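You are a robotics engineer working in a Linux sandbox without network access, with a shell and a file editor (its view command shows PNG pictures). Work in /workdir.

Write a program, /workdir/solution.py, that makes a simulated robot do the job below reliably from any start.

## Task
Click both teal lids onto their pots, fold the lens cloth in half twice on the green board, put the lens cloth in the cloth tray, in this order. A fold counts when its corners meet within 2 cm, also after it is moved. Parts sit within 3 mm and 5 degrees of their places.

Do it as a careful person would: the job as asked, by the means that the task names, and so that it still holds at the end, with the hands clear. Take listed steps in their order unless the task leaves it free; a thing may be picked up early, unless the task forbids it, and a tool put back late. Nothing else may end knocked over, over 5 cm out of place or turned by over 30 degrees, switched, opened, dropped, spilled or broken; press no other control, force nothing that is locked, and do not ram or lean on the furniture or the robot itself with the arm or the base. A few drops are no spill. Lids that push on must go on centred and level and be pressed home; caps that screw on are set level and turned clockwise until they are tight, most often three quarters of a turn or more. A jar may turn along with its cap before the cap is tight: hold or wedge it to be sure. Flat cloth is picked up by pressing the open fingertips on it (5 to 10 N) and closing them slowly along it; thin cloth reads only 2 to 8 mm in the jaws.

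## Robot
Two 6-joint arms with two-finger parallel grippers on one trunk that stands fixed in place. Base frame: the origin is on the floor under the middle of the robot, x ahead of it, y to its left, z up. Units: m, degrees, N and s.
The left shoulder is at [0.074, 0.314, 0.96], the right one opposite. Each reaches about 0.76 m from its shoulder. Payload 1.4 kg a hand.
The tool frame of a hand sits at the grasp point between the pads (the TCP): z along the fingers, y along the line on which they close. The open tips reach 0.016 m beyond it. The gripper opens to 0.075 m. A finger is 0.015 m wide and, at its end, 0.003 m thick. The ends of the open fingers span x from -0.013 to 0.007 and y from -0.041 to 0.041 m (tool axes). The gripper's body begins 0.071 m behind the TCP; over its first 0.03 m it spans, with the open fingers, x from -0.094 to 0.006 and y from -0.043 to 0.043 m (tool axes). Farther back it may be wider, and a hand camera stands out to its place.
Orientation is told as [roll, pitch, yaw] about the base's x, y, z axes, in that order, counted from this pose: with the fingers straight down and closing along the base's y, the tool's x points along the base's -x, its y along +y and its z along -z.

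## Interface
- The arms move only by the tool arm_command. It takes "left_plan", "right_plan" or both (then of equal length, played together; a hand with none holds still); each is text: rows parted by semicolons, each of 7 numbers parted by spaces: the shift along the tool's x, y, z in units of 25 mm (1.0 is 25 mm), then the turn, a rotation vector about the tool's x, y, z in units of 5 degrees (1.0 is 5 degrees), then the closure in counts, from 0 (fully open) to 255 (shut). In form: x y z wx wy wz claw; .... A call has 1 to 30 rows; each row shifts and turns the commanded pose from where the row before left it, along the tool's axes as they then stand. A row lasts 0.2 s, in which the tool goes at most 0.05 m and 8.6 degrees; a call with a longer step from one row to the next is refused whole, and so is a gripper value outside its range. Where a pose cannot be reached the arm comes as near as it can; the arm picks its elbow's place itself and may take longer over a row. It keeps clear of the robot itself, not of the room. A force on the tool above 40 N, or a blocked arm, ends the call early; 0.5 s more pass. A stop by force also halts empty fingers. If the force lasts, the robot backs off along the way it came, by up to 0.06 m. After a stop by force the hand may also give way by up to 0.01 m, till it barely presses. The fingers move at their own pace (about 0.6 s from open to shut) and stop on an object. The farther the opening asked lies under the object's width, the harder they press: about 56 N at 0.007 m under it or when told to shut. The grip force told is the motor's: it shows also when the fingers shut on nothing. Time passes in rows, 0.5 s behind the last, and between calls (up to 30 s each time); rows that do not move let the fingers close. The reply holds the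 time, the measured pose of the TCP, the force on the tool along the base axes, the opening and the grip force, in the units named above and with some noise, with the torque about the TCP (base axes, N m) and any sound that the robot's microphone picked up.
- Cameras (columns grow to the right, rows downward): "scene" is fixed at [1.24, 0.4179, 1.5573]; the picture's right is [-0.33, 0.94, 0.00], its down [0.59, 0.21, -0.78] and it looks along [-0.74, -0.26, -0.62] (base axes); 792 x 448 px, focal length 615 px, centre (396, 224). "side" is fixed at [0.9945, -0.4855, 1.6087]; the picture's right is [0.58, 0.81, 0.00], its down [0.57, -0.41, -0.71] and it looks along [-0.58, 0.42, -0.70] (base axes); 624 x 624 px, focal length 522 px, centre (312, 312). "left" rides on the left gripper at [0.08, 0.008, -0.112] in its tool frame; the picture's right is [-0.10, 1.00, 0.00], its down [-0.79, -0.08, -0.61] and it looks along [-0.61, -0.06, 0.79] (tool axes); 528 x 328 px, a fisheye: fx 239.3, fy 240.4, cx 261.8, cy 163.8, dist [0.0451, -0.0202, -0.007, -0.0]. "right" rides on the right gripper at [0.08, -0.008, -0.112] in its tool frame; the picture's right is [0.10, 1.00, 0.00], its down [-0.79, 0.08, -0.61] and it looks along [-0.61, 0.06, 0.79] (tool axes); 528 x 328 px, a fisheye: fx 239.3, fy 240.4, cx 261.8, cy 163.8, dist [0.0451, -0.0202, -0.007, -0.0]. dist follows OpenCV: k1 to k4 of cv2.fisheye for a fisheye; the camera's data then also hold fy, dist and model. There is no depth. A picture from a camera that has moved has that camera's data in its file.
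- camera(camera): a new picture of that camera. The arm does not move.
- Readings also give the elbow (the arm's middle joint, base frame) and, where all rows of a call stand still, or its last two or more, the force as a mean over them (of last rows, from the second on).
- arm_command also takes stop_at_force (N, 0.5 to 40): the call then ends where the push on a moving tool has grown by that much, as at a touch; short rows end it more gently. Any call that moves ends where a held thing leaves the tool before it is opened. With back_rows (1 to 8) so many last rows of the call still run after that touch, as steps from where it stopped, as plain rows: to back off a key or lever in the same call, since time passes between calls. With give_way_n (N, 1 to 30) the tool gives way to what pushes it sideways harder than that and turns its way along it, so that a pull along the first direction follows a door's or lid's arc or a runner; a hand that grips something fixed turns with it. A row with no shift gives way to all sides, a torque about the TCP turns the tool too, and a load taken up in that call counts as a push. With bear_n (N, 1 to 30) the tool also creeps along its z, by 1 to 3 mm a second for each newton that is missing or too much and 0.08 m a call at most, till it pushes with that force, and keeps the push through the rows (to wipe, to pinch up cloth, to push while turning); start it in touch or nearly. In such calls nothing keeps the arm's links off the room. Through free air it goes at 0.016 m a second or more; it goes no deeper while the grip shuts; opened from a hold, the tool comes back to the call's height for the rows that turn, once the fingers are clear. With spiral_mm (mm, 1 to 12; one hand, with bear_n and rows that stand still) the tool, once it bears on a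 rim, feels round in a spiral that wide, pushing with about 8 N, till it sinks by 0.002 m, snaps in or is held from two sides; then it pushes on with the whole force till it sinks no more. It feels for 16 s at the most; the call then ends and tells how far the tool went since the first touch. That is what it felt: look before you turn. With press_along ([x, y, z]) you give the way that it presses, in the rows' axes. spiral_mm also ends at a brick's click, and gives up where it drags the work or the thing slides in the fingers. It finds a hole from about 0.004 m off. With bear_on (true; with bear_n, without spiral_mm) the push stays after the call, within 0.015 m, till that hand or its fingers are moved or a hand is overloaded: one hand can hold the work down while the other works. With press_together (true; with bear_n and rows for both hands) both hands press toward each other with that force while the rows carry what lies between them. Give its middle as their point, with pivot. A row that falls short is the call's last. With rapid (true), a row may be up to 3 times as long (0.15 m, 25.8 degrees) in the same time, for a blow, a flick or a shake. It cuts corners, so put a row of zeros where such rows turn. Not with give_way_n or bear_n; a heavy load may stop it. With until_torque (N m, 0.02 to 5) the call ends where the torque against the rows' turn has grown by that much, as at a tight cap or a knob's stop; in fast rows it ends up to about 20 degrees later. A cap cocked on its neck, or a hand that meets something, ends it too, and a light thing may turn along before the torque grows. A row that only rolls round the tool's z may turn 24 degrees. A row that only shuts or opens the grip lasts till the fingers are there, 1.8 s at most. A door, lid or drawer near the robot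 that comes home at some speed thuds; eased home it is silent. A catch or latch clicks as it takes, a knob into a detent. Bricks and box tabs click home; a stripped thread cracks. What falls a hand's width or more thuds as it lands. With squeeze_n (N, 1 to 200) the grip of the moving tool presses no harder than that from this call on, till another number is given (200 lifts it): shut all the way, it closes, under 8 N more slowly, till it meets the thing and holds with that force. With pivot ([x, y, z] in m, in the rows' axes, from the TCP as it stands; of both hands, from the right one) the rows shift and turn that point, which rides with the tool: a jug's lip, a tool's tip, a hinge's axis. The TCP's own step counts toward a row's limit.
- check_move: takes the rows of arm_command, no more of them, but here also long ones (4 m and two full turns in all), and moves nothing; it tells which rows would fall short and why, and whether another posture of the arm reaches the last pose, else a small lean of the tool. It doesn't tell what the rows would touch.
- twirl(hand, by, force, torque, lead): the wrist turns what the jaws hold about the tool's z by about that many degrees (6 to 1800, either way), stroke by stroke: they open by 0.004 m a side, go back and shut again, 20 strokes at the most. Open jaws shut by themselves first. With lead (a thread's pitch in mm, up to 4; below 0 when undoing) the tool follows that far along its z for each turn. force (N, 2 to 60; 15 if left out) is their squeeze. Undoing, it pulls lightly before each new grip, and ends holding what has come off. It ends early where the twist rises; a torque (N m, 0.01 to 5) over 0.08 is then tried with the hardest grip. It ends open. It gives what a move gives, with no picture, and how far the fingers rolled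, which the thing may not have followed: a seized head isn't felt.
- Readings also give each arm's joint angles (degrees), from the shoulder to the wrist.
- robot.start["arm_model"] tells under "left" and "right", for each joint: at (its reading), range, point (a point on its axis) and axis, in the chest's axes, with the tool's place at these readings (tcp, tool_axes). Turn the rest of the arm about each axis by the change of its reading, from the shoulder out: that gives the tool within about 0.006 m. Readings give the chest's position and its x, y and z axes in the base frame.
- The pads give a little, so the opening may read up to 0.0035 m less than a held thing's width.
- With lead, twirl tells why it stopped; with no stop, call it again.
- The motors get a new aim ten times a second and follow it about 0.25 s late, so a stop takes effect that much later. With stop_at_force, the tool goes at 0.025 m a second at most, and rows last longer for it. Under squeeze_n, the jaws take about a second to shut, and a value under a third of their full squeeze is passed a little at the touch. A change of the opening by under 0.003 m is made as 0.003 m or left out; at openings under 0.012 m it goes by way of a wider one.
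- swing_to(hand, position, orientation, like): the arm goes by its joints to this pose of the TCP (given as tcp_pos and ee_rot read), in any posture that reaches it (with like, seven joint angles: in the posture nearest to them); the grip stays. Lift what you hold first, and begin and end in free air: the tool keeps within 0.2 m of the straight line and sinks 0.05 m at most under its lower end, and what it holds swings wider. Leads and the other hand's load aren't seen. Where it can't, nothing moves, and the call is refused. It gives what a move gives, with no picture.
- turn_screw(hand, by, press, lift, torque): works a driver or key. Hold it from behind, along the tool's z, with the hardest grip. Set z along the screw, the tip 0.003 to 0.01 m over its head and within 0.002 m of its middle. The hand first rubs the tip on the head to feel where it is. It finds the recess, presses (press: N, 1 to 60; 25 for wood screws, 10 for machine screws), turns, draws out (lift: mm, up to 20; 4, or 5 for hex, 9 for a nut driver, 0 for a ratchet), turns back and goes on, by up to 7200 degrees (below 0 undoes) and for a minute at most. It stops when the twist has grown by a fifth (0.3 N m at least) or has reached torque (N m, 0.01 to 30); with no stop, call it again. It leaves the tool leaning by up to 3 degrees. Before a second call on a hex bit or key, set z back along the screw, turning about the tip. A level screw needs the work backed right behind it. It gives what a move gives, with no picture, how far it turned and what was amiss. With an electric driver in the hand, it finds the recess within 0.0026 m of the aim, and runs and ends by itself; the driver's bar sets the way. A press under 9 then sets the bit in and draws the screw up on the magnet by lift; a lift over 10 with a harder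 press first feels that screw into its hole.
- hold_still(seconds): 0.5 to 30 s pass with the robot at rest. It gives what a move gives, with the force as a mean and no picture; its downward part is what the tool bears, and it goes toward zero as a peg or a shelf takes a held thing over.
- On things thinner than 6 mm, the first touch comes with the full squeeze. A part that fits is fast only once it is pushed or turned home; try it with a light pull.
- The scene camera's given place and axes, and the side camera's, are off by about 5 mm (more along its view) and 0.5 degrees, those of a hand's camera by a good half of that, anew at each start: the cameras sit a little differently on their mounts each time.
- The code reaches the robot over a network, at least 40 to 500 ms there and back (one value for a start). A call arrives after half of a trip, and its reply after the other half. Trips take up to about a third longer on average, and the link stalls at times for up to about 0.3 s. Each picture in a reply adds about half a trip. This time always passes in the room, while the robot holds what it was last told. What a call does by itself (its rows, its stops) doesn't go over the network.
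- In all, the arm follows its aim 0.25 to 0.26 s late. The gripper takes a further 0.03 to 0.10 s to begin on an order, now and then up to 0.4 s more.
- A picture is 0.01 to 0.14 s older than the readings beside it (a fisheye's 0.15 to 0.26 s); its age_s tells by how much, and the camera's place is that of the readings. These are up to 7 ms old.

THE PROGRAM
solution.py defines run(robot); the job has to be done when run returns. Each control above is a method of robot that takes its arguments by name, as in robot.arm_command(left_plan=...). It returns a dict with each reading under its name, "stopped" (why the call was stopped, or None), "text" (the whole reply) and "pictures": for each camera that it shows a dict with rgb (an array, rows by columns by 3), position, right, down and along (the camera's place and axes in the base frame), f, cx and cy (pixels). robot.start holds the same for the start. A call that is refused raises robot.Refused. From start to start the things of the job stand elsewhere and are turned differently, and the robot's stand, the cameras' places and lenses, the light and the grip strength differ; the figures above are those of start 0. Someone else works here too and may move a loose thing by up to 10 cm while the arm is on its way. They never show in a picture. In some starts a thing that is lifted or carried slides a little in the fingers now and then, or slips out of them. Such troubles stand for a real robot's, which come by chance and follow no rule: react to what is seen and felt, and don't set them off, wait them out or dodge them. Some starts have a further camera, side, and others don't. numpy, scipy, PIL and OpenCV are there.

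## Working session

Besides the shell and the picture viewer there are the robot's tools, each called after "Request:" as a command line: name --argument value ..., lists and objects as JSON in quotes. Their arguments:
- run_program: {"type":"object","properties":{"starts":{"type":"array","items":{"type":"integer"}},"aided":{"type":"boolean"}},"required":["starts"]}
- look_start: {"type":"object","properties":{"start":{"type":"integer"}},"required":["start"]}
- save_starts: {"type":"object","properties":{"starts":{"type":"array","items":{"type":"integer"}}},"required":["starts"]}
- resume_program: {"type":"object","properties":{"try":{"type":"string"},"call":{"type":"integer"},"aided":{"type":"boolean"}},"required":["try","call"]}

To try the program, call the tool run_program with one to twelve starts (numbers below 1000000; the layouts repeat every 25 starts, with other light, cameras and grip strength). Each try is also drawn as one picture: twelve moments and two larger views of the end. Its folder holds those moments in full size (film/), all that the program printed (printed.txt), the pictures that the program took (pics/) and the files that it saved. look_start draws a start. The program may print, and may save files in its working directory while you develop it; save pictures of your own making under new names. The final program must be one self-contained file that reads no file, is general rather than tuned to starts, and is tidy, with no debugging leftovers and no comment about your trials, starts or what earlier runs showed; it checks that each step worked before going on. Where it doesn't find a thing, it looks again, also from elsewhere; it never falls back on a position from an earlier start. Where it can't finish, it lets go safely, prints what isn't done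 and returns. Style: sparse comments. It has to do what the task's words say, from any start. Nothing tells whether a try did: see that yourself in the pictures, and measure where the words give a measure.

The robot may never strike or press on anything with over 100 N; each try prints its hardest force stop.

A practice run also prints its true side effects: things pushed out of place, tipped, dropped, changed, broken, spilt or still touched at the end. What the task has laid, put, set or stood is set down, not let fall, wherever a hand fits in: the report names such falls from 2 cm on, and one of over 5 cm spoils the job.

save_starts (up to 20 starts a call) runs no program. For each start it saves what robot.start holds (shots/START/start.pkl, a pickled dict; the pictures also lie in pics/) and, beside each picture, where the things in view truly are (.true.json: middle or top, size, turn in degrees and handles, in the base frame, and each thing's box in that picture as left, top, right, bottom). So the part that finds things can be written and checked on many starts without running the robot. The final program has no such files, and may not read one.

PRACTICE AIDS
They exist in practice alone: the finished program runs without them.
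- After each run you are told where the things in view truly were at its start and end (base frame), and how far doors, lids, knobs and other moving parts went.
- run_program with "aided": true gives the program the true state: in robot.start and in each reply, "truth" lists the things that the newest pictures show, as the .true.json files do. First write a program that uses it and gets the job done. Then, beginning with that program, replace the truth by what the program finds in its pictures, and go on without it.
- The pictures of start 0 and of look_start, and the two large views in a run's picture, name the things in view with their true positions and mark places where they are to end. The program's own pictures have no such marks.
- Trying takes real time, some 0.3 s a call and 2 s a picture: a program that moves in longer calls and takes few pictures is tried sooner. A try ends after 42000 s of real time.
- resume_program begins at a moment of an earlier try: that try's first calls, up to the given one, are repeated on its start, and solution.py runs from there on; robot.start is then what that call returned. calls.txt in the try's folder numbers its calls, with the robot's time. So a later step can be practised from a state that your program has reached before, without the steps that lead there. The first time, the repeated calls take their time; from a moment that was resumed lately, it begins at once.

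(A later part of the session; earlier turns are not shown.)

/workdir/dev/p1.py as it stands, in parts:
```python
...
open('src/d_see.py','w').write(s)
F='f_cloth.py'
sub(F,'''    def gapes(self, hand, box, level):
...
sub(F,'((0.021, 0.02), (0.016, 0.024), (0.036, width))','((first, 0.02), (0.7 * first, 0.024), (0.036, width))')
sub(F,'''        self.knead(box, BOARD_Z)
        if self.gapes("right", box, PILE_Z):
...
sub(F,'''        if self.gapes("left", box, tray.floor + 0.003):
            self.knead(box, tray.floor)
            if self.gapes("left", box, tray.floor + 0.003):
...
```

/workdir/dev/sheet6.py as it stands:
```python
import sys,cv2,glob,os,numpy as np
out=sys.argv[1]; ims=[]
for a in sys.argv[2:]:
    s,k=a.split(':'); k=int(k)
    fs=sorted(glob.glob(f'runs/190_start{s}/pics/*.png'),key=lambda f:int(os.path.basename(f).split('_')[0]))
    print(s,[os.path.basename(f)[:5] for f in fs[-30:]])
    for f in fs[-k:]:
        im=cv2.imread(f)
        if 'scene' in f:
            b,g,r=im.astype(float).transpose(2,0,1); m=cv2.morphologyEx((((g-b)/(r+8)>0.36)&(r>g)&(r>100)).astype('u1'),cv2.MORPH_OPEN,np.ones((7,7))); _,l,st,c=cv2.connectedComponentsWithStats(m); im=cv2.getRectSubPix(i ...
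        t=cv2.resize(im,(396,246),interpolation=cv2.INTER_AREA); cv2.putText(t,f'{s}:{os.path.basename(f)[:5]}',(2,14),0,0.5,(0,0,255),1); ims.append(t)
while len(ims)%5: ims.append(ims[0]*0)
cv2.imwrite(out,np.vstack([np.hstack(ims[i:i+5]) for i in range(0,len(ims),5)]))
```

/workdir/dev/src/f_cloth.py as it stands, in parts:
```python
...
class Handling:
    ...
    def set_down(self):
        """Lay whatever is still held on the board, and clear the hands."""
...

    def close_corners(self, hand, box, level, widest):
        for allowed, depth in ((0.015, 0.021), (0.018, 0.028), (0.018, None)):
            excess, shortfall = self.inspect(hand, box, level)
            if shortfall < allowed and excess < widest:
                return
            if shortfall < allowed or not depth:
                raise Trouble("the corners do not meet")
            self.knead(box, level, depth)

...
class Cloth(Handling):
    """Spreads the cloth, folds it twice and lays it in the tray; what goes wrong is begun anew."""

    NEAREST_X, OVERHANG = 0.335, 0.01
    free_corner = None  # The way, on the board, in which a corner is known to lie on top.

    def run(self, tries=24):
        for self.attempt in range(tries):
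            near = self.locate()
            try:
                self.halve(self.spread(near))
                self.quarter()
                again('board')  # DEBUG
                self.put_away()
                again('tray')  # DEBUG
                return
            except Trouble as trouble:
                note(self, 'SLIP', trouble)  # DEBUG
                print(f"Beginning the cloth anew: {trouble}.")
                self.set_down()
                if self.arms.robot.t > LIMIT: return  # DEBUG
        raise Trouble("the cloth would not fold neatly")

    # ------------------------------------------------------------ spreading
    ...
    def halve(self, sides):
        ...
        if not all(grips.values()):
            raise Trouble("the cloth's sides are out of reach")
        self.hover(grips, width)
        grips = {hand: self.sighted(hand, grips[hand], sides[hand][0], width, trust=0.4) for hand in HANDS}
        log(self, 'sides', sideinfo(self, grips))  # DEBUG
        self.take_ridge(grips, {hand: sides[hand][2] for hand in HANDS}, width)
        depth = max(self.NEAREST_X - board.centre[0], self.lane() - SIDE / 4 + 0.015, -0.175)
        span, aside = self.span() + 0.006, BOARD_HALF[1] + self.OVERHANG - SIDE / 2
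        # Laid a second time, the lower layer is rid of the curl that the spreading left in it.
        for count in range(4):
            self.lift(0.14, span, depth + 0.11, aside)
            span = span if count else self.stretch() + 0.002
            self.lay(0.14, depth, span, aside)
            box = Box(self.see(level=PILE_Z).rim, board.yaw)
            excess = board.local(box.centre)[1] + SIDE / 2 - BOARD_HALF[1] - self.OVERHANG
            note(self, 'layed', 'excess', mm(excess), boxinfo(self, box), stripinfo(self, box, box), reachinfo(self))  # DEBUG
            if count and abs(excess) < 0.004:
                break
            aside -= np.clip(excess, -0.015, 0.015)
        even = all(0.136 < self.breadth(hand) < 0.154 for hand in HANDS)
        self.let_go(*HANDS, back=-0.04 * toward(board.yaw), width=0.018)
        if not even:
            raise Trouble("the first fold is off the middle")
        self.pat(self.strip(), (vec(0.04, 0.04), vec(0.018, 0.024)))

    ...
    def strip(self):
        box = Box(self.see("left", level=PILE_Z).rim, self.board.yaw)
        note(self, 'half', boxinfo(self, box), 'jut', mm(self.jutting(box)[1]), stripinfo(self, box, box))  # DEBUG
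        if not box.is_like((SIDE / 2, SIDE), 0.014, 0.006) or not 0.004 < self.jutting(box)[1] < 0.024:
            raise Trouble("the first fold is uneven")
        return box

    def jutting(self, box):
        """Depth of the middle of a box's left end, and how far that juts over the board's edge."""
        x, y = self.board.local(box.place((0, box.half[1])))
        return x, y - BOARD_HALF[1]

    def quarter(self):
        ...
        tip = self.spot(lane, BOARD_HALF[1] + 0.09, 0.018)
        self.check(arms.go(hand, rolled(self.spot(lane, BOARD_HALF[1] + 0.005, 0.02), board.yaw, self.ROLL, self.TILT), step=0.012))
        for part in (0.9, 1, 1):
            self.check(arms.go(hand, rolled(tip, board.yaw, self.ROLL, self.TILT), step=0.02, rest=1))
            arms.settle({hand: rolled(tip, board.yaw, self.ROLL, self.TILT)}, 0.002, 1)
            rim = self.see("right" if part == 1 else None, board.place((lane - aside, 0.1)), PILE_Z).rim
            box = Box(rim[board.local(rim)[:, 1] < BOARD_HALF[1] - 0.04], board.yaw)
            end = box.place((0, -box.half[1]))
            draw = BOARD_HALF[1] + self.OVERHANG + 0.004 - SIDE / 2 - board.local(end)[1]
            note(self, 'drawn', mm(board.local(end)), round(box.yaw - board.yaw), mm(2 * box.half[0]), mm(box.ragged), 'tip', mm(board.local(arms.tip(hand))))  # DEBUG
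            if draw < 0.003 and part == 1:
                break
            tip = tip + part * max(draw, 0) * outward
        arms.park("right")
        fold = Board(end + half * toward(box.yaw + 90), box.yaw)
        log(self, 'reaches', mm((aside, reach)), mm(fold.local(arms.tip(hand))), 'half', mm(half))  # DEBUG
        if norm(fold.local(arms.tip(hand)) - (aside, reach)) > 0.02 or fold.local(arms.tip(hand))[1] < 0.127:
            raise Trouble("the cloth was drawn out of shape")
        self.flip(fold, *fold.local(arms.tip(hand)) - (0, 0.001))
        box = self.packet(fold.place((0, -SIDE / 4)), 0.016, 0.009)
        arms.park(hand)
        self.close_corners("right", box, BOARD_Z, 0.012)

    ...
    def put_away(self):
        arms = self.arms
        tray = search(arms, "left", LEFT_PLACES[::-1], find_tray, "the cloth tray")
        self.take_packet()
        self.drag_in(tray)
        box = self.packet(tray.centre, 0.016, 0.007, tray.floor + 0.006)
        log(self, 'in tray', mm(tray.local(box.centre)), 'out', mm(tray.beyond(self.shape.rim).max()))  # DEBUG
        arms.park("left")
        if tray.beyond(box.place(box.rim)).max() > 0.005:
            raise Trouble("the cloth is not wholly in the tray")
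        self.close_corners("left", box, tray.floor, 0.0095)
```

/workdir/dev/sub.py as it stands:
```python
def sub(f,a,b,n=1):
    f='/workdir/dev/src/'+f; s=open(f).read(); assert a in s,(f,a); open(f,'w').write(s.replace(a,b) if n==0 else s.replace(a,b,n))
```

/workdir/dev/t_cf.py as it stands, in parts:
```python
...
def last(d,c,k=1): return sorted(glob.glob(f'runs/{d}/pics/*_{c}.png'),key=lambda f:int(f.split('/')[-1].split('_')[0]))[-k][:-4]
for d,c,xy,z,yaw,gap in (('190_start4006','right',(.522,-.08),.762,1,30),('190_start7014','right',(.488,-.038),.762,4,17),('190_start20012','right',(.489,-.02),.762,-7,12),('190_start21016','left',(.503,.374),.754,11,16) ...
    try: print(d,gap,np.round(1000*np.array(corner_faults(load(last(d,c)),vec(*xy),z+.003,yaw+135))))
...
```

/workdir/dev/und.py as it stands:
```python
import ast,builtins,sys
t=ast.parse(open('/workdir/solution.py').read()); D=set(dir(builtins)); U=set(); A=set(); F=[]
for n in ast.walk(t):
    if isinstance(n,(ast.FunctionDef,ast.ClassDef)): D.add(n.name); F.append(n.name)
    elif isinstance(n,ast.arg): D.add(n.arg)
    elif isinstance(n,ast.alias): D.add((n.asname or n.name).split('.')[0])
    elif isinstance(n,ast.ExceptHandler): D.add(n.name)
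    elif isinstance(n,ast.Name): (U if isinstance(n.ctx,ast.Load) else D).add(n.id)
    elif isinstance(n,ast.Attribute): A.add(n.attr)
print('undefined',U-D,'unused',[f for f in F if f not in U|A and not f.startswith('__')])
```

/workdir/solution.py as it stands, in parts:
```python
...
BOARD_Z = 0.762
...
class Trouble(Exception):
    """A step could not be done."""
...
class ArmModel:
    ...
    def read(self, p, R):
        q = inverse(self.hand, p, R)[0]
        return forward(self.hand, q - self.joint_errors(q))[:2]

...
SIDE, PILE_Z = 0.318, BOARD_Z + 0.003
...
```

```bash
cd /workdir/dev; cat > ed.py <<'E'
from sub import sub
sub('f_cloth.py','def close_corners(self, hand, box, level, widest):','def close_corners(self, hand, box, level):')
sub('f_cloth.py','(0.018, 0.028), (0.018, None))','(0.018, 0.028), (0.022, None))')
sub('f_cloth.py','excess < widest:','excess < 0.016:')
sub('f_cloth.py','box, BOARD_Z, 0.012)','box, BOARD_Z)')
sub('f_cloth.py','box, tray.floor, 0.0095)','box, tray.floor)')
sub('f_cloth.py','NEAREST_X, OVERHANG = 0.335, 0.01\n','NEAREST_X, OVERHANG = 0.335, 0.008\n')
sub('f_cloth.py','self.OVERHANG + 0.004 - SIDE / 2','self.OVERHANG + 0.006 - SIDE / 2')
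sub('f_cloth.py','not 0.004 < self.jutting(box)[1] < 0.024','not 0.002 < self.jutting(box)[1] < 0.024')
sub('f_cloth.py','''        # Laid a second time, the lower layer is rid of the curl that the spreading left in it.
        for count in range(4):''','''        # Each further laying takes more of the curl that the spreading left out of the lower layer.
        for count in range(5):''')
sub('f_cloth.py','if count and abs(excess) < 0.004:','if count > 1 and abs(excess) < 0.004:')
E
PYTHONPATH=. python3 ed.py; ./fin; python3 und.py; cd /workdir; grep -n OVERHANG solution.py; cp solution.py dev/final_191.py; python3 - <<'E'
s=open('solution.py').read()
a='''                self.set_down()
        raise Trouble("the cloth would not fold neatly")'''
assert s.count(a)==1
open('solution.py','w').write(s.replace(a,'''                self.set_down()
                if self.arms.reply["time"] > 470:
                    break
        raise Trouble("the cloth would not fold neatly")'''))
E
python3 -m py_compile solution.py && echo ok
```

```text
built final
undefined set() unused []
1526:    NEAREST_X, OVERHANG = 0.335, 0.008
1675:        span, aside = self.span() + 0.006, BOARD_HALF[1] + self.OVERHANG - SIDE / 2
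1682:            excess = board.local(box.centre)[1] + SIDE / 2 - BOARD_HALF[1] - self.OVERHANG
1729:            draw = BOARD_HALF[1] + self.OVERHANG + 0.006 - SIDE / 2 - board.local(end)[1]
ok
```

Request:
run_program --starts '[23020,24023,25024,26001,27003,28004,29007,30013,31015,32018,33019,34021]'

```text
start 23020: the program ran to its end; ended at 599 s after 389 calls; force stops 0; side effects: none; picture: runs/191_start23020/film.png
truly, at the start (base frame, m): lens pad holder middle [0.555, 0.238, 0.774], turned -90.0 degrees; teal lid middle [0.425, 0.249, 0.756], turned -89.0 degrees; teal lid middle [0.451, 0.178, 0.756], turned -94.0 degrees; lens cloth middle [0.459, -0.349, 0.768], its own corners [[0.558, -0.321, 0.76], [0.531, -0.405, 0.751], [0.473, -0.389, 0.785], [0.388, -0.283, 0.751]], 27% lying open; green board top [0.52, -0.065, 0.762], turned -95.0 degrees; cloth tray top [0.465, 0.473, 0.754], turned -84.0 degrees; green board middle [0.52, -0.065, 0.756], turned -95.0 degrees; cloth tray middle [0.465, 0.473, 0.76], turned -84.0 degrees
truly, at the end (base frame, m): lens pad holder middle [0.553, 0.238, 0.774], turned -89.0 degrees; teal lid middle [0.553, 0.278, 0.797], turned -81.0 degrees; teal lid middle [0.554, 0.199, 0.797], turned -88.0 degrees; lens cloth middle [0.462, 0.484, 0.757], its own corners [[0.54, 0.415, 0.759], [0.539, 0.417, 0.767], [0.541, 0.415, 0.755], [0.543, 0.416, 0.755]], 26% lying open; green board top [0.52, -0.065, 0.762], turned -95.0 degrees; cloth tray top [0.465, 0.473, 0.754], turned -84.0 degrees; cloth tray middle [0.465, 0.473, 0.76], turned -84.0 degrees; antistatic bag middle [0.38, -0.66, 0.761], turned -100.0 degrees; antistatic bag middle [0.55, -0.635, 0.77], turned -78.0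 degrees; relay middle [0.649, -0.396, 0.765], turned -82.0 degrees
Done: clicking both lids onto their pots.
Done: folding the cloth twice and laying it in its tray.

start 24023: the program ran to its end; ended at 560 s after 370 calls; force stops 0; side effects: none; picture: runs/191_start24023/film.png
truly, at the start (base frame, m): lens pad holder middle [0.493, 0.167, 0.774], turned -91.0 degrees; teal lid middle [0.407, 0.211, 0.756], turned -84.0 degrees; teal lid middle [0.38, 0.118, 0.756], turned -95.0 degrees; lens cloth middle [0.415, -0.444, 0.767], its own corners [[0.524, -0.422, 0.752], [0.455, -0.5, 0.752], [0.433, -0.473, 0.78], [0.354, -0.338, 0.751]], 28% lying open; green board top [0.446, -0.136, 0.762], turned -90.0 degrees; cloth tray top [0.4, 0.384, 0.754], turned -89.0 degrees; cloth tray middle [0.4, 0.384, 0.76], turned -89.0 degrees; green board middle [0.446, -0.136, 0.756], turned -90.0 degrees; memory chip middle [0.604, 0.544, 0.757], turned -90.0 degrees; microchip middle [0.604, 0.596, 0.757], turned -90.0 degrees; chip tray middle [0.62, 0.57, 0.753], turned -90.0 degrees; memory chip middle [0.636, 0.57, 0.757], turned -90.0 degrees
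truly, at the end (base frame, m): lens pad holder middle [0.493, 0.167, 0.774], turned -91.0 degrees; teal lid middle [0.492, 0.127, 0.797], turned -151.0 degrees; teal lid middle [0.494, 0.207, 0.797], turned -78.0 degrees; lens cloth middle [0.406, 0.398, 0.756], its own corners [[0.479, 0.319, 0.76], [0.478, 0.327, 0.759], [0.48, 0.324, 0.755], [0.481, 0.324, 0.756]], 25% lying open; green board top [0.446, -0.136, 0.762], turned -90.0 degrees; cloth tray top [0.4, 0.384, 0.754], turned -89.0 degrees; cloth tray middle [0.4, 0.384, 0.76], turned -89.0 degrees; relay middle [0.599, -0.446, 0.765], turned -82.0 degrees; green board middle [0.446, -0.136, 0.756], turned -90.0 degrees; antistatic bag middle [0.33, -0.71, 0.761], turned -100.0 degrees; relay middle [0.635, -0.441, 0.765], turned -82.0 degrees; capacitor middle [0.614, -0.529, 0.77], turned -82.0 degrees; open parts tray middle [0.625, -0.485, 0.767], turned -82.0 degrees; memory chip middle [0.604, 0.544, 0.757], turned -90.0 degrees; antistatic bag middle [0.5, -0.685, 0.77], turned -78.0 degrees; capacitor middle [0.647, -0.524, 0.77], turned -82.0 degrees
Done: clicking both lids onto their pots.
Done: folding the cloth twice and laying it in its tray.

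start 25024: the program ran to its end; ended at 685 s after 462 calls; force stops 0; side effects: none; picture: runs/191_start25024/film.png
truly, at the start (base frame, m): lens pad holder middle [0.57, 0.094, 0.774], turned 37.0 degrees; teal lid middle [0.449, 0.153, 0.756], turned -80.0 degrees; teal lid middle [0.441, 0.064, 0.756], turned -69.0 degrees; lens cloth middle [0.465, -0.514, 0.769], its own corners [[0.581, -0.49, 0.755], [0.527, -0.573, 0.752], [0.473, -0.557, 0.779], [0.388, -0.416, 0.751]], 30% lying open; green board top [0.526, -0.183, 0.762], turned -90.0 degrees; cloth tray top [0.461, 0.348, 0.754], turned -83.0 degrees; cloth tray middle [0.461, 0.348, 0.76], turned -83.0 degrees; green board middle [0.526, -0.183, 0.756], turned -90.0 degrees; memory chip middle [0.654, 0.494, 0.757], turned -90.0 degrees; microchip middle [0.654, 0.546, 0.757], turned -90.0 degrees
truly, at the end (base frame, m): lens pad holder middle [0.569, 0.095, 0.774], turned 37.0 degrees; teal lid middle [0.537, 0.07, 0.797], turned -86.0 degrees; teal lid middle [0.601, 0.119, 0.797], turned -60.0 degrees; lens cloth middle [0.402, -0.195, 0.775], its own corners [[0.492, -0.151, 0.763], [0.49, -0.308, 0.763], [0.492, -0.152, 0.763], [0.367, -0.082, 0.763]], 29% lying open; green board top [0.526, -0.183, 0.762], turned -90.0 degrees; cloth tray top [0.461, 0.348, 0.754], turned -83.0 degrees; cloth tray middle [0.461, 0.348, 0.76], turned -83.0 degrees; green board middle [0.526, -0.183, 0.756], turned -90.0 degrees; antistatic bag middle [0.38, -0.76, 0.761], turned -100.0 degrees
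Done: clicking both lids onto their pots.
Beginning the cloth anew: the cloth was drawn out of shape.
Stopped because the cloth would not fold neatly. Not done: folding the cloth twice and laying it in its tray.

start 26001: the program ran to its end; ended at 654 s after 359 calls; force stops 0; side effects: none; picture: runs/191_start26001/film.png
truly, at the start (base frame, m): lens pad holder middle [0.57, 0.207, 0.774], turned -174.0 degrees; teal lid middle [0.435, 0.271, 0.756], turned -92.0 degrees; teal lid middle [0.438, 0.196, 0.756], turned -101.0 degrees; lens cloth middle [0.444, -0.437, 0.768], its own corners [[0.548, -0.41, 0.761], [0.513, -0.496, 0.751], [0.434, -0.479, 0.784], [0.344, -0.369, 0.751]], 29% lying open; green board top [0.519, -0.055, 0.762], turned -92.0 degrees; cloth tray top [0.485, 0.452, 0.754], turned -93.0 degrees; cloth tray middle [0.485, 0.452, 0.76], turned -93.0 degrees; green board middle [0.519, -0.055, 0.756], turned -92.0 degrees
truly, at the end (base frame, m): lens pad holder middle [0.569, 0.207, 0.774], turned -174.0 degrees; teal lid middle [0.529, 0.203, 0.797], turned -99.0 degrees; teal lid middle [0.608, 0.212, 0.797], turned -81.0 degrees; lens cloth middle [0.488, 0.464, 0.757], its own corners [[0.561, 0.384, 0.757], [0.561, 0.386, 0.758], [0.553, 0.387, 0.755], [0.556, 0.384, 0.756]], 26% lying open; green board top [0.519, -0.055, 0.762], turned -92.0 degrees; cloth tray top [0.485, 0.452, 0.754], turned -93.0 degrees; cloth tray middle [0.485, 0.452, 0.76], turned -93.0 degrees; antistatic bag middle [0.38, -0.66, 0.761], turned -100.0 degrees; antistatic bag middle [0.55, -0.635, 0.77], turned -78.0 degrees; relay middle [0.649, -0.396, 0.765], turned -82.0 degrees; terminal block middle [0.657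, -0.438, 0.76], turned -82.0 degrees
Done: clicking both lids onto their pots.
Done: folding the cloth twice and laying it in its tray.

start 27003: the program ran to its end; ended at 325 s after 263 calls; force stops 0; side effects: none; picture: runs/191_start27003/film.png
truly, at the start (base frame, m): lens pad holder middle [0.497, 0.203, 0.774], turned -100.0 degrees; teal lid middle [0.386, 0.254, 0.756], turned -82.0 degrees; teal lid middle [0.368, 0.176, 0.756], turned -77.0 degrees; lens cloth middle [0.407, -0.404, 0.773], its own corners [[0.504, -0.349, 0.755], [0.487, -0.452, 0.751], [0.443, -0.432, 0.76], [0.308, -0.344, 0.751]], 25% lying open; green board top [0.461, -0.084, 0.762], turned -91.0 degrees; cloth tray top [0.391, 0.478, 0.754], turned -93.0 degrees; cloth tray middle [0.391, 0.478, 0.76], turned -93.0 degrees; green board middle [0.461, -0.084, 0.756], turned -91.0 degrees
truly, at the end (base frame, m): lens pad holder middle [0.496, 0.204, 0.774], turned -101.0 degrees; teal lid middle [0.294, 0.294, 0.756], turned -77.0 degrees; teal lid middle [0.489, 0.165, 0.797], turned -133.0 degrees; lens cloth middle [0.407, -0.404, 0.773], its own corners [[0.504, -0.349, 0.755], [0.487, -0.452, 0.751], [0.443, -0.432, 0.76], [0.308, -0.344, 0.751]], 25% lying open; green board top [0.461, -0.084, 0.762], turned -91.0 degrees; cloth tray top [0.391, 0.478, 0.754], turned -93.0 degrees; cloth tray middle [0.391, 0.478, 0.76], turned -93.0 degrees; antistatic bag middle [0.33, -0.66, 0.761], turned -100.0 degrees; antistatic bag middle [0.5, -0.635, 0.77], turned -78.0 degrees; relay middle [0.599, -0.396, 0.765], turned -82.0 degrees; terminal block middle [0.607, -0.438, 0.76], turned -82.0 degrees; capacitor middle [0.614, -0.479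, 0.77], turned -82.0 degrees; open parts tray middle [0.625, -0.435, 0.767], turned -82.0 degrees; relay middle [0.635, -0.391, 0.765], turned -82.0 degrees; terminal block middle [0.639, -0.433, 0.76], turned -82.0 degrees; green board middle [0.461, -0.084, 0.756], turned -91.0 degrees
Stopped because a lid would not go onto its pot. Not done: clicking both lids onto their pots; folding the cloth twice and laying it in its tray.

start 28004: the program ran to its end; ended at 532 s after 327 calls; force stops 0; side effects: none; picture: runs/191_start28004/film.png
truly, at the start (base frame, m): lens pad holder middle [0.509, 0.213, 0.774], turned 112.0 degrees; teal lid middle [0.382, 0.276, 0.756], turned -100.0 degrees; teal lid middle [0.393, 0.153, 0.756], turned -74.0 degrees; lens cloth middle [0.418, -0.41, 0.772], its own corners [[0.516, -0.394, 0.751], [0.463, -0.47, 0.752], [0.437, -0.455, 0.792], [0.312, -0.302, 0.751]], 30% lying open; green board top [0.468, -0.102, 0.762], turned -84.0 degrees; cloth tray top [0.385, 0.45, 0.754], turned -92.0 degrees; cloth tray middle [0.385, 0.45, 0.76], turned -92.0 degrees; green board middle [0.468, -0.102, 0.756], turned -84.0 degrees; memory chip middle [0.604, 0.594, 0.757], turned -90.0 degrees; relay middle [0.599, -0.396, 0.765], turned -82.0 degrees; microchip middle [0.604, 0.646, 0.757], turned -90.0 degrees
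truly, at the end (base frame, m): lens pad holder middle [0.508, 0.213, 0.774], turned 112.0 degrees; teal lid middle [0.493, 0.25, 0.797], turned -102.0 degrees; teal lid middle [0.523, 0.176, 0.797], turned -66.0 degrees; lens cloth middle [0.4, 0.459, 0.757], its own corners [[0.481, 0.388, 0.757], [0.482, 0.391, 0.757], [0.47, 0.384, 0.755], [0.472, 0.384, 0.756]], 26% lying open; green board top [0.468, -0.102, 0.762], turned -84.0 degrees; cloth tray top [0.385, 0.45, 0.754], turned -92.0 degrees; cloth tray middle [0.385, 0.45, 0.76], turned -92.0 degrees; antistatic bag middle [0.33, -0.66, 0.761], turned -100.0 degrees; relay middle [0.599, -0.396, 0.765], turned -82.0 degrees; antistatic bag middle [0.5, -0.635, 0.77], turned -78.0 degrees; terminal block middle [0.607, -0.438, 0.76], turned -82.0 degrees; capacitor middle [0.614, -0.479, 0.77], turned -82.0 degrees; open parts tray middle [0.625, -0.435, 0.767], turned -82.0 degrees; relay middle [0.635, -0.391, 0.765], turned -82.0 degrees; green board middle [0.468, -0.102, 0.756], turned -84.0 degrees; terminal block middle [0.639, -0.433, 0.76], turned -82.0 degrees
Done: clicking both lids onto their pots.
Done: folding the cloth twice and laying it in its tray.

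start 29007: the program ran to its end; ended at 555 s after 312 calls; force stops 0; side effects: none; picture: runs/191_start29007/film.png
truly, at the start (base frame, m): lens pad holder middle [0.591, 0.16, 0.774], turned -89.0 degrees; teal lid middle [0.484, 0.226, 0.756], turned -87.0 degrees; teal lid middle [0.505, 0.114, 0.756], turned -105.0 degrees; lens cloth middle [0.495, -0.408, 0.77], its own corners [[0.592, -0.36, 0.753], [0.571, -0.466, 0.751], [0.52, -0.526, 0.751], [0.403, -0.349, 0.751]], 31% lying open; green board top [0.566, -0.145, 0.762], turned -93.0 degrees; cloth tray top [0.532, 0.411, 0.754], turned -98.0 degrees; cloth tray middle [0.532, 0.411, 0.76], turned -98.0 degrees; green board middle [0.566, -0.145, 0.756], turned -93.0 degrees
truly, at the end (base frame, m): lens pad holder middle [0.59, 0.16, 0.774], turned -89.0 degrees; teal lid middle [0.591, 0.12, 0.797], turned -96.0 degrees; teal lid middle [0.59, 0.2, 0.797], turned -92.0 degrees; lens cloth middle [0.473, -0.033, 0.765], its own corners [[0.54, -0.121, 0.771], [0.541, -0.111, 0.773], [0.544, -0.101, 0.763], [0.546, -0.105, 0.763]], 27% lying open; green board top [0.566, -0.145, 0.762], turned -93.0 degrees; cloth tray top [0.532, 0.411, 0.754], turned -98.0 degrees; cloth tray middle [0.532, 0.411, 0.76], turned -98.0 degrees; antistatic bag middle [0.43, -0.71, 0.761], turned -100.0 degrees
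Done: clicking both lids onto their pots.
Beginning the cloth anew: the corners do not meet.
Stopped because the cloth would not fold neatly. Not done: folding the cloth twice and laying it in its tray.

start 30013: the program ran to its end; ended at 616 s after 379 calls; force stops 0; side effects: none; picture: runs/191_start30013/film.png
truly, at the start (base frame, m): lens pad holder middle [0.567, 0.143, 0.774], turned -164.0 degrees; teal lid middle [0.437, 0.227, 0.756], turned -71.0 degrees; teal lid middle [0.419, 0.128, 0.756], turned -97.0 degrees; lens cloth middle [0.481, -0.441, 0.768], its own corners [[0.567, -0.403, 0.752], [0.531, -0.49, 0.751], [0.526, -0.483, 0.77], [0.37, -0.373, 0.751]], 27% lying open; green board top [0.518, -0.159, 0.762], turned -94.0 degrees; cloth tray top [0.495, 0.399, 0.754], turned -86.0 degrees; green board middle [0.518, -0.159, 0.756], turned -94.0 degrees; cloth tray middle [0.495, 0.399, 0.76], turned -86.0 degrees
truly, at the end (base frame, m): lens pad holder middle [0.565, 0.143, 0.774], turned -163.0 degrees; teal lid middle [0.526, 0.132, 0.797], turned -81.0 degrees; teal lid middle [0.603, 0.155, 0.797], turned -87.0 degrees; lens cloth middle [0.484, 0.411, 0.757], its own corners [[0.547, 0.325, 0.758], [0.552, 0.331, 0.758], [0.546, 0.328, 0.755], [0.548, 0.331, 0.756]], 26% lying open; green board top [0.518, -0.159, 0.762], turned -94.0 degrees; cloth tray top [0.495, 0.399, 0.754], turned -86.0 degrees; cloth tray middle [0.495, 0.399, 0.76], turned -86.0 degrees; antistatic bag middle [0.38, -0.71, 0.761], turned -100.0 degrees; green board middle [0.518, -0.159, 0.756], turned -94.0 degrees; relay middle [0.649, -0.446, 0.765], turned -82.0 degrees; terminal block middle [0.657, -0.488,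 0.76], turned -82.0 degrees
Done: clicking both lids onto their pots.
Done: folding the cloth twice and laying it in its tray.

start 31015: the program ran to its end; ended at 617 s after 381 calls; force stops 0; side effects: none; picture: runs/191_start31015/film.png
truly, at the start (base frame, m): lens pad holder middle [0.625, 0.175, 0.774], turned -124.0 degrees; teal lid middle [0.493, 0.21, 0.756], turned -78.0 degrees; teal lid middle [0.496, 0.124, 0.756], turned -116.0 degrees; lens cloth middle [0.484, -0.417, 0.768], its own corners [[0.585, -0.372, 0.754], [0.545, -0.48, 0.751], [0.49, -0.46, 0.78], [0.359, -0.347, 0.751]], 31% lying open; green board top [0.561, -0.125, 0.762], turned -90.0 degrees; cloth tray top [0.52, 0.414, 0.754], turned -92.0 degrees; cloth tray middle [0.52, 0.414, 0.76], turned -92.0 degrees; green board middle [0.561, -0.125, 0.756], turned -90.0 degrees
truly, at the end (base frame, m): lens pad holder middle [0.624, 0.175, 0.774], turned -124.0 degrees; teal lid middle [0.602, 0.142, 0.797], turned -84.0 degrees; teal lid middle [0.646, 0.209, 0.797], turned -104.0 degrees; lens cloth middle [0.5, -0.013, 0.767], its own corners [[0.569, -0.102, 0.764], [0.57, -0.082, 0.774], [0.571, -0.085, 0.763], [0.581, -0.068, 0.763]], 26% lying open; green board top [0.561, -0.125, 0.762], turned -90.0 degrees; cloth tray top [0.52, 0.414, 0.754], turned -92.0 degrees; cloth tray middle [0.52, 0.414, 0.76], turned -92.0 degrees; antistatic bag middle [0.43, -0.71, 0.761], turned -100.0 degrees
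Done: clicking both lids onto their pots.
Beginning the cloth anew: the corners do not meet.
Stopped because the cloth would not fold neatly. Not done: folding the cloth twice and laying it in its tray.

start 32018: the program ran to its end; ended at 862 s after 545 calls; force stops 0; side effects: none; picture: runs/191_start32018/film.png
truly, at the start (base frame, m): lens pad holder middle [0.531, 0.255, 0.774], turned -88.0 degrees; teal lid middle [0.419, 0.338, 0.756], turned -89.0 degrees; teal lid middle [0.438, 0.244, 0.756], turned -96.0 degrees; lens cloth middle [0.494, -0.306, 0.77], its own corners [[0.599, -0.254, 0.761], [0.561, -0.356, 0.753], [0.506, -0.339, 0.78], [0.42, -0.227, 0.751]], 26% lying open; green board top [0.501, -0.021, 0.762], turned -93.0 degrees; cloth tray top [0.492, 0.512, 0.754], turned -87.0 degrees; green board middle [0.501, -0.021, 0.756], turned -93.0 degrees; cloth tray middle [0.492, 0.512, 0.76], turned -87.0 degrees
truly, at the end (base frame, m): lens pad holder middle [0.53, 0.255, 0.774], turned -88.0 degrees; teal lid middle [0.528, 0.295, 0.797], turned -100.0 degrees; teal lid middle [0.531, 0.215, 0.797], turned -89.0 degrees; lens cloth middle [0.422, 0.088, 0.765], its own corners [[0.493, 0.013, 0.769], [0.497, 0.021, 0.78], [0.492, 0.018, 0.763], [0.493, 0.021, 0.766]], 27% lying open; green board top [0.501, -0.021, 0.762], turned -93.0 degrees; cloth tray top [0.492, 0.512, 0.754], turned -87.0 degrees; antistatic bag middle [0.38, -0.61, 0.761], turned -100.0 degrees; cloth tray middle [0.492, 0.512, 0.76], turned -87.0 degrees; antistatic bag middle [0.55, -0.585, 0.77], turned -78.0 degrees; grey instrument box middle [0.215, -0.775, 0.845], turned -86.0 degrees; relay middle [0.649, -0.346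, 0.765], turned -82.0 degrees; terminal block middle [0.657, -0.388, 0.76], turned -82.0 degrees; capacitor middle [0.664, -0.429, 0.77], turned -82.0 degrees; stubby power driver middle [0.493, -0.725, 0.772], turned -28.0 degrees
Done: clicking both lids onto their pots.
Beginning the cloth anew: stopped in row 1 (right hand): the held thing left the tool; the commanded pose is now the measured one.
Beginning the cloth anew: the corners do not meet.
Stopped because the cloth would not fold neatly. Not done: folding the cloth twice and laying it in its tray.

start 33019: the program ran to its end; ended at 558 s after 365 calls; force stops 0; side effects: none; picture: runs/191_start33019/film.png
truly, at the start (base frame, m): lens pad holder middle [0.496, 0.174, 0.774], turned -95.0 degrees; teal lid middle [0.415, 0.212, 0.756], turned -89.0 degrees; teal lid middle [0.392, 0.139, 0.756], turned -104.0 degrees; lens cloth middle [0.41, -0.452, 0.769], its own corners [[0.499, -0.392, 0.759], [0.487, -0.495, 0.751], [0.446, -0.485, 0.782], [0.296, -0.39, 0.751]], 29% lying open; green board top [0.461, -0.132, 0.762], turned -94.0 degrees; cloth tray top [0.413, 0.402, 0.754], turned -80.0 degrees; cloth tray middle [0.413, 0.402, 0.76], turned -80.0 degrees; green board middle [0.461, -0.132, 0.756], turned -94.0 degrees; memory chip middle [0.604, 0.544, 0.757], turned -90.0 degrees; microchip middle [0.604, 0.596, 0.757], turned -90.0 degrees; chip tray middle [0.62, 0.57, 0.753], turned -90.0 degrees; memory chip middle [0.636, 0.57, 0.757], turned -90.0 degrees
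truly, at the end (base frame, m): lens pad holder middle [0.493, 0.175, 0.774], turned -96.0 degrees; teal lid middle [0.489, 0.136, 0.797], turned -66.0 degrees; teal lid middle [0.497, 0.215, 0.797], turned -89.0 degrees; lens cloth middle [0.41, 0.414, 0.757], its own corners [[0.488, 0.341, 0.759], [0.425, 0.401, 0.757], [0.49, 0.344, 0.755], [0.489, 0.342, 0.757]], 26% lying open; green board top [0.461, -0.132, 0.762], turned -94.0 degrees; cloth tray top [0.413, 0.402, 0.754], turned -80.0 degrees; cloth tray middle [0.413, 0.402, 0.76], turned -80.0 degrees; antistatic bag middle [0.33, -0.71, 0.761], turned -100.0 degrees; relay middle [0.599, -0.446, 0.765], turned -82.0 degrees; green board middle [0.461, -0.132, 0.756], turned -94.0 degrees; terminal block middle [0.607, -0.488, 0.76], turned -82.0 degrees; memory chip middle [0.604, 0.544, 0.757], turned -90.0 degrees; antistatic bag middle [0.5, -0.685, 0.77], turned -78.0 degrees; capacitor middle [0.614, -0.529, 0.77], turned -82.0 degrees; open parts tray middle [0.625, -0.485, 0.767], turned -82.0 degrees; relay middle [0.635, -0.441, 0.765], turned -82.0 degrees
Done: clicking both lids onto their pots.
Done: folding the cloth twice and laying it in its tray.

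start 34021: the program ran to its end; ended at 639 s after 338 calls; force stops 0; side effects: none; picture: runs/191_start34021/film.png
truly, at the start (base frame, m): lens pad holder middle [0.592, 0.105, 0.774], turned -84.0 degrees; teal lid middle [0.48, 0.151, 0.756], turned -83.0 degrees; teal lid middle [0.494, 0.071, 0.756], turned -98.0 degrees; lens cloth middle [0.509, -0.508, 0.771], its own corners [[0.616, -0.493, 0.759], [0.571, -0.564, 0.751], [0.506, -0.561, 0.781], [0.426, -0.425, 0.751]], 29% lying open; green board top [0.546, -0.179, 0.762], turned -93.0 degrees; cloth tray top [0.546, 0.337, 0.754], turned -92.0 degrees; green board middle [0.546, -0.179, 0.756], turned -93.0 degrees; cloth tray middle [0.546, 0.337, 0.76], turned -92.0 degrees
truly, at the end (base frame, m): lens pad holder middle [0.59, 0.112, 0.774], turned -85.0 degrees; teal lid middle [0.587, 0.152, 0.797], turned -80.0 degrees; teal lid middle [0.594, 0.072, 0.797], turned -93.0 degrees; lens cloth middle [0.456, -0.142, 0.766], its own corners [[0.523, 0.021, 0.761], [0.543, -0.102, 0.769], [0.523, -0.297, 0.763], [0.525, -0.285, 0.763]], 49% lying open; green board top [0.546, -0.179, 0.762], turned -93.0 degrees; cloth tray top [0.546, 0.337, 0.754], turned -92.0 degrees; cloth tray middle [0.546, 0.337, 0.76], turned -92.0 degrees; green board middle [0.546, -0.179, 0.756], turned -93.0 degrees
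Done: clicking both lids onto their pots.
Beginning the cloth anew: the first fold is uneven.
Stopped because the cloth would not fold neatly. Not done: folding the cloth twice and laying it in its tray.
```

```bash
cd /workdir; cp dev/final_191.py solution.py; sed -i 's/190_start/191_start/' dev/sheet6.py; python3 dev/sheet6.py dev/s_k.png 33019:10 34021:10 27003:15; python3 - <<'E'
import re
s=open('dev/t_cf.py').read()
s=re.sub(r"for d,c,xy,z,yaw,gap in .*:\n","for d,c,xy,z,yaw,gap in (('191_start33019','left',(.489,.342),.754,10,87),('191_start32018','right',(.493,.018),.762,-3,18),('191_start29007','right',(.544,-.112),.762,-3,22)):\n",s,1).replace('190_*','191_*').split('X=[]')[0]
exec(s)
E
sed -n '/^class Lids/,$p' dev/src/c_lids.py | grep -v DEBUG
```

```text
33019 ['209_s', '213_r', '219_r', '230_r', '251_s', '255_r', '265_l', '267_r', '282_s', '286_s', '290_s', '294_s', '298_l', '312_s', '316_l', '330_l', '333_s', '336_s', '340_r', '342_s', '346_r', '352_s', '356_l', '361_r', '366_s', '367_s', '371_l', '391_s', '395_l', '400_l']
34021 ['130_l', '162_s', '164_s', '166_s', '170_r', '175_r', '187_r', '200_s', '204_l', '209_l', '233_s', '237_r', '243_r', '264_s', '268_r', '273_s', '277_l', '281_l', '294_r', '314_s', '318_r', '328_l', '330_r', '346_s', '350_s', '354_s', '358_s', '362_s', '366_s', '370_l']
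27003 ['144_s', '147_l', '150_l', '159_s', '162_l', '165_l', '174_s', '177_l', '180_l', '189_s', '192_l', '195_l', '204_s', '207_l', '210_l', '219_s', '222_l', '225_l', '234_s', '237_l', '240_l', '249_s', '252_l', '255_l', '264_s', '267_l', '270_l', '279_s', '282_l', '285_l']
191_start33019 87 [3. 0.]
191_start32018 18 [17. 17.]
191_start29007 22 [16. 12.]
start23020/pics/315_left.png 0.05
start25024/pics/450_left.png 0.95
start25024/pics/472_left.png 0.3
start26001/pics/325_left.png 0.02
start28004/pics/296_left.png 0.05
start29007/pics/306_left.png 0.0
start30013/pics/302_left.png 0.05
start31015/pics/300_left.png 0.02
start32018/pics/470_left.png 0.0
start33019/pics/330_left.png 0.0
class Lids:
    """Takes each lid with the left hand, leaning as far as its pot's distance asks, and presses it home."""

    hand = "left"
    OPEN = 0.068

    def __init__(self, arms, board):
        self.arms, self.board = arms, board
        self.set_on, self.pressed = 0, []
        self.holder = self.taken_from = None
        self.held = None  # The middle of the lid's top, and its axes, in the tool frame.

    def run(self):
        for _ in range(12):
            bare, covered, loose = self.survey()
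            if len(covered) < len(self.pressed):
                self.pressed = [xy for xy in self.pressed if any(norm(xy - p) < 0.03 for p in covered)]
            if len(covered) > len(self.pressed):
                self.press_again(max(covered, key=lambda xy: sum(norm(xy - p) for p in self.pressed)))
            elif bare:
                tilt = self.tilt_for(bare[0])
                top = at(loose[0], self.board.height(loose[0]) + LID_HEIGHT)
                if self.take(top, tilt, bare + covered + loose[1:]):
                    self.put_on(bare[0], tilt)
            else:
                return
        raise Trouble("a lid would not go onto its pot")

    def reaches(self, pot, tilt, margin):
        R = aim(heading(self.hand, pot), tilt)
        return all(leeway(self.hand, *self.over(at(pot, HOME_Z) + self.raised(pot, rise, tilt), R)) > margin
                   for rise in (0, 0.016, 0.075))

    def raised(self, pot, rise, tilt):
        """The way up from a pot; where the arm is stretched, it leads back as well."""
        return at(-0.3 * max(rise - 0.016, 0) * (tilt >= 40) * toward(heading(self.hand, pot)), rise)

    def tilt_for(self, pot):
        return next((tilt for tilt in range(20, 46, 2) if self.reaches(pot, tilt, 4 if tilt < 40 else -6)), 46)

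    def survey(self):
        """The bare pots, the farthest first, the covered pots and the loose lids."""
        def doubt(pair):
            (a, lid_a), (b, lid_b) = pair
            moved = 0 if self.holder is None else norm((a + b) / 2 - self.holder)
            off = abs(norm(a - b) - POT_GAP)
            return off + moved + 0.02 * (lid_a + lid_b) + (off > 0.008) + (lid_a + lid_b > self.set_on)

        pots = None
        for view in views(self.arms, self.hand, LEFT_PLACES):
            tops = [(xy, False) for xy in pots_in(view)] + [(xy, True) for xy in lids_in(view, HOME_Z)]
            pots = min((pair for pair in combinations(tops, 2) if doubt(pair) < 0.2), key=doubt, default=pots)
            if pots:
                bare, covered = ([xy for xy, lid in pots if lid == wanted] for wanted in (False, True))
                loose = [xy for xy in lids_in(view) if all(
                    norm(view.on_level(view.pixel(at(xy, LOOSE_Z)), HOME_Z)[:2] - p) > 0.03 for p in covered)]
                if loose or not bare:
                    self.holder = np.mean(bare + covered, 0)
                    return sorted(bare, key=lambda xy: -norm(xy - BASE[self.hand][:2])), covered, loose
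        raise Trouble("a lid or its pot could not be found")

    @staticmethod
    def over(top, R):
        """Pose of the hand about a lid with that top, the fingers' ends just above its lower rim."""
        sunk = 0.005 * -R[2, 2] + 0.008 * abs(R[2, 0])
        return top + UP * (max(sunk - 0.0045, 0) - LID_HEIGHT / 2) - R @ vec(-0.001, 0, 0.011), R

    def free_aim(self, top, tilt, others):
        """Axes in reach that keep the fingers and the camera off the neighbours."""
        def merit(twist):
            p, R = self.over(top, aim(heading(self.hand, top) + twist, tilt))
            gaps = [0.012]
            for part, size in (((0, 0.04, 0.01), 0.006), ((0, -0.04, 0.01), 0.006), ((0.08, 0, -0.112), 0.04)):
                point = p + R @ part
                if point[2] - size < HOME_Z:
                    gaps += [norm(point[:2] - xy) - LID_RADIUS - size for xy in others]
                if point[2] - size < BOARD_Z and self.board.beyond(top) > 0:
                    gaps.append(self.board.beyond(point) - size)
            reach = min(leeway(self.hand, p + UP * rise, R) for rise in (0, 0.08))
            return min(reach, 1) + 1000 * min(gaps) - abs(twist) / 40

        return aim(heading(self.hand, top) + max(range(-90, 91, 15), key=merit), tilt)

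    def take(self, top, tilt, others):
        arms, hand = self.arms, self.hand
        for _ in range(3):
            R = self.free_aim(top, tilt, others)
            arms.swing({hand: (*self.over(top + 0.08 * UP, R), self.OPEN)}, rest=2)
            seen = close_up(arms.look(hand), top[:2], top[2], lid=True)
            if seen is None:
                return False
            moved, top = norm(seen - top) > 0.02, seen
            if moved:
                continue
            arms.go(hand, self.over(top + 0.02 * UP, R), step=0.03, rest=1)
            seen = close_up(arms.look(hand), top[:2], top[2], lid=True)
            if seen is not None and norm(seen - top) < 0.01:
                break
            arms.go(hand, self.over(top + 0.08 * UP, R))
        else:
            return False
        top = self.taken_from = seen
        arms.settle({hand: self.over(top + 0.015 * UP, R)}, 0.002, 1)
        arms.go(hand, self.over(top, R), step=0.01, rest=1)
        p, Q = arms.pose(hand)
        self.held = Q.T @ (top - p) * vec(1, 0, 1), Q.T @ rot_z(bearing(Q[:, 1]) - 90)
        arms.grip({hand: 0.0}, squeeze_n=38)
        arms.go(hand, self.over(top + 0.03 * UP, R), self.over(at(top, 0.865), R), step=0.025, rest=1)
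        if self.holding():
            return True
        arms.grip({hand: self.OPEN})
        return False

    def holding(self):
        return 0.044 < self.arms.width(self.hand) < 0.056

    def in_hand(self, view):
        """Where the lid sits in the fingers now; it may have slid."""
        (p, R), (middle, own) = view.tool, self.held
        fits = []
        for shift in ((0, 0, 0), (4, 0, 0), (-4, 0, 0), (0, 0, 4), (0, 0, -4), (9, 0, 0), (-9, 0, 0)):
            fits.append(fit_round(view, p + R @ (middle + own @ shift / 1000), R @ own, LID_RADIUS,
                                  LID_HEIGHT, vec(0.003, 0.003, 0.003, 0.01, 0.1)))
            if fits[-1][2] > 0.7:
                break
        top, axes, share = max(fits, key=lambda fit: fit[2])
        return (R.T @ (top - p), R.T @ axes) if share > 0.5 else self.held

    def holding_at(self, top):
        R = rot_z(heading(self.hand, top)) @ self.held[1].T
        return top - R @ self.held[0], R

    def put_on(self, pot, tilt):
        arms, hand = self.arms, self.hand
        for _ in range(5):
            arms.go(hand, self.holding_at(at(pot, HOME_Z) + self.raised(pot, 0.075, tilt)), step=0.03, rest=2)
            if not self.holding():
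                break
            view = arms.look(hand)
            self.held, seen = self.in_hand(view), close_up(view, pot, POT_Z, lid=False)
            if seen is None:
                pot = self.find_pot_again(pot)
                continue
            moved, pot = norm(seen[:2] - pot) > 0.015, seen[:2]
            if not self.reaches(pot, tilt, -13):
                break
            if not moved and self.seat(pot) and self.holding():
                self.press_home((12, 19))
                arms.grip({hand: self.OPEN - 0.004})
                arms.go(hand, self.holding_at(at(pot, HOME_Z) + self.raised(pot, 0.07, tilt)), step=0.025)
                self.set_on += 1
                self.pressed += [pot] * ("snap" in arms.heard)
                return
            arms.press({hand: 0})
        self.set_down()

    def seat(self, pot):
        """Lower the lid till it sinks over the pot's rim; in doubt, a touch off the middle tells the rim's height."""
        arms, hand = self.arms, self.hand

        def height(offset):
            top = at(pot, HOME_Z) + rot_z(heading(hand, pot)) @ at(offset, 0)
            arms.press({hand: 0})
            arms.go(hand, self.holding_at(top + 0.016 * UP), step=0.025, rest=1)
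            arms.settle({hand: self.holding_at(top + 0.014 * UP)}, 0.0007)
            arms.go(hand, self.holding_at(top), step=0.005)
            arms.press({hand: -4 * UP})
            p, R = arms.pose(hand)
            return (p + R @ self.held[0])[2] - HOME_Z

        arms.heard = ""
        if height((0, 0)) < 0.003:
            return True
        rim = height((0, 0.009))
        return any(height(offset) < rim - 0.0045 for offset in ((0, 0), (-0.003, 0), (0.003, 0), (0, -0.003), (0, 0.003)))

    def find_pot_again(self, pot):
        for name in self.arms.fixed:
            for xy in pots_in(self.arms.look(name)):
                if norm(xy - pot) < 0.15:
                    return xy
        return pot - 0.03 * toward(heading(self.hand, pot))

    def press_home(self, forces):
        """Press in steps till the lid snaps; leaning a little with the fingers spares the soft wrist."""
        arms, hand = self.arms, self.hand
        along = unit(-UP + np.clip(-arms.pose(hand)[1][:, 0][2] - 0.18, 0, 0.2) * at(toward(heading(hand, arms.tip(hand))), 0))
        for force in forces:
            stopped = arms.press({hand: force * along}, pace=2, rest=2)
            if stopped or "snap" in arms.heard:
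                break
        arms.press({hand: 0}, pace=4)

    def press_again(self, pot):
        """A lid that lies on its pot, but was not heard to click, is pressed from above."""
        arms, hand = self.arms, self.hand
        R = aim(heading(hand, pot), self.tilt_for(pot))
        arms.swing({hand: (*self.over(at(pot, HOME_Z) + self.raised(pot, 0.075, self.tilt_for(pot)), R), self.OPEN)})
        top = close_up(arms.look(hand), pot, HOME_Z, lid=True)
        if top is None or norm(top[:2] - pot) > 0.03:
            return
        arms.heard = ""
        arms.go(hand, (*with_tip_at(top + 0.03 * UP, R), 0.02), with_tip_at(top + 0.006 * UP, R), step=0.015)
        arms.settle({hand: with_tip_at(top + 0.006 * UP, R)}, 0.002, 1)
        self.press_home((19, 25, 31, 37))
        arms.go(hand, with_tip_at(top + 0.06 * UP, R))
        if "snap" not in arms.heard:
            print("A lid was pressed as hard as is safe, but no click was heard.")
        self.pressed.append(pot)

    def set_down(self):
        """Set a lid that would not go on back where it lay."""
        arms, hand = self.arms, self.hand
        if self.held and self.holding():
            p, R = arms.aimed(hand)
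            arms.go(hand, (at(p, max(p[2], 0.84)), R), self.holding_at(at(self.taken_from, 0.87)),
                    self.holding_at(self.taken_from), step=0.025, rest=1)
        arms.grip({hand: self.OPEN})
        p, R = arms.aimed(hand)
        arms.go(hand, (at(p, max(p[2], 0.87)), R))
<stdin>:3: DeprecationWarning: 'count' is passed as positional argument
```

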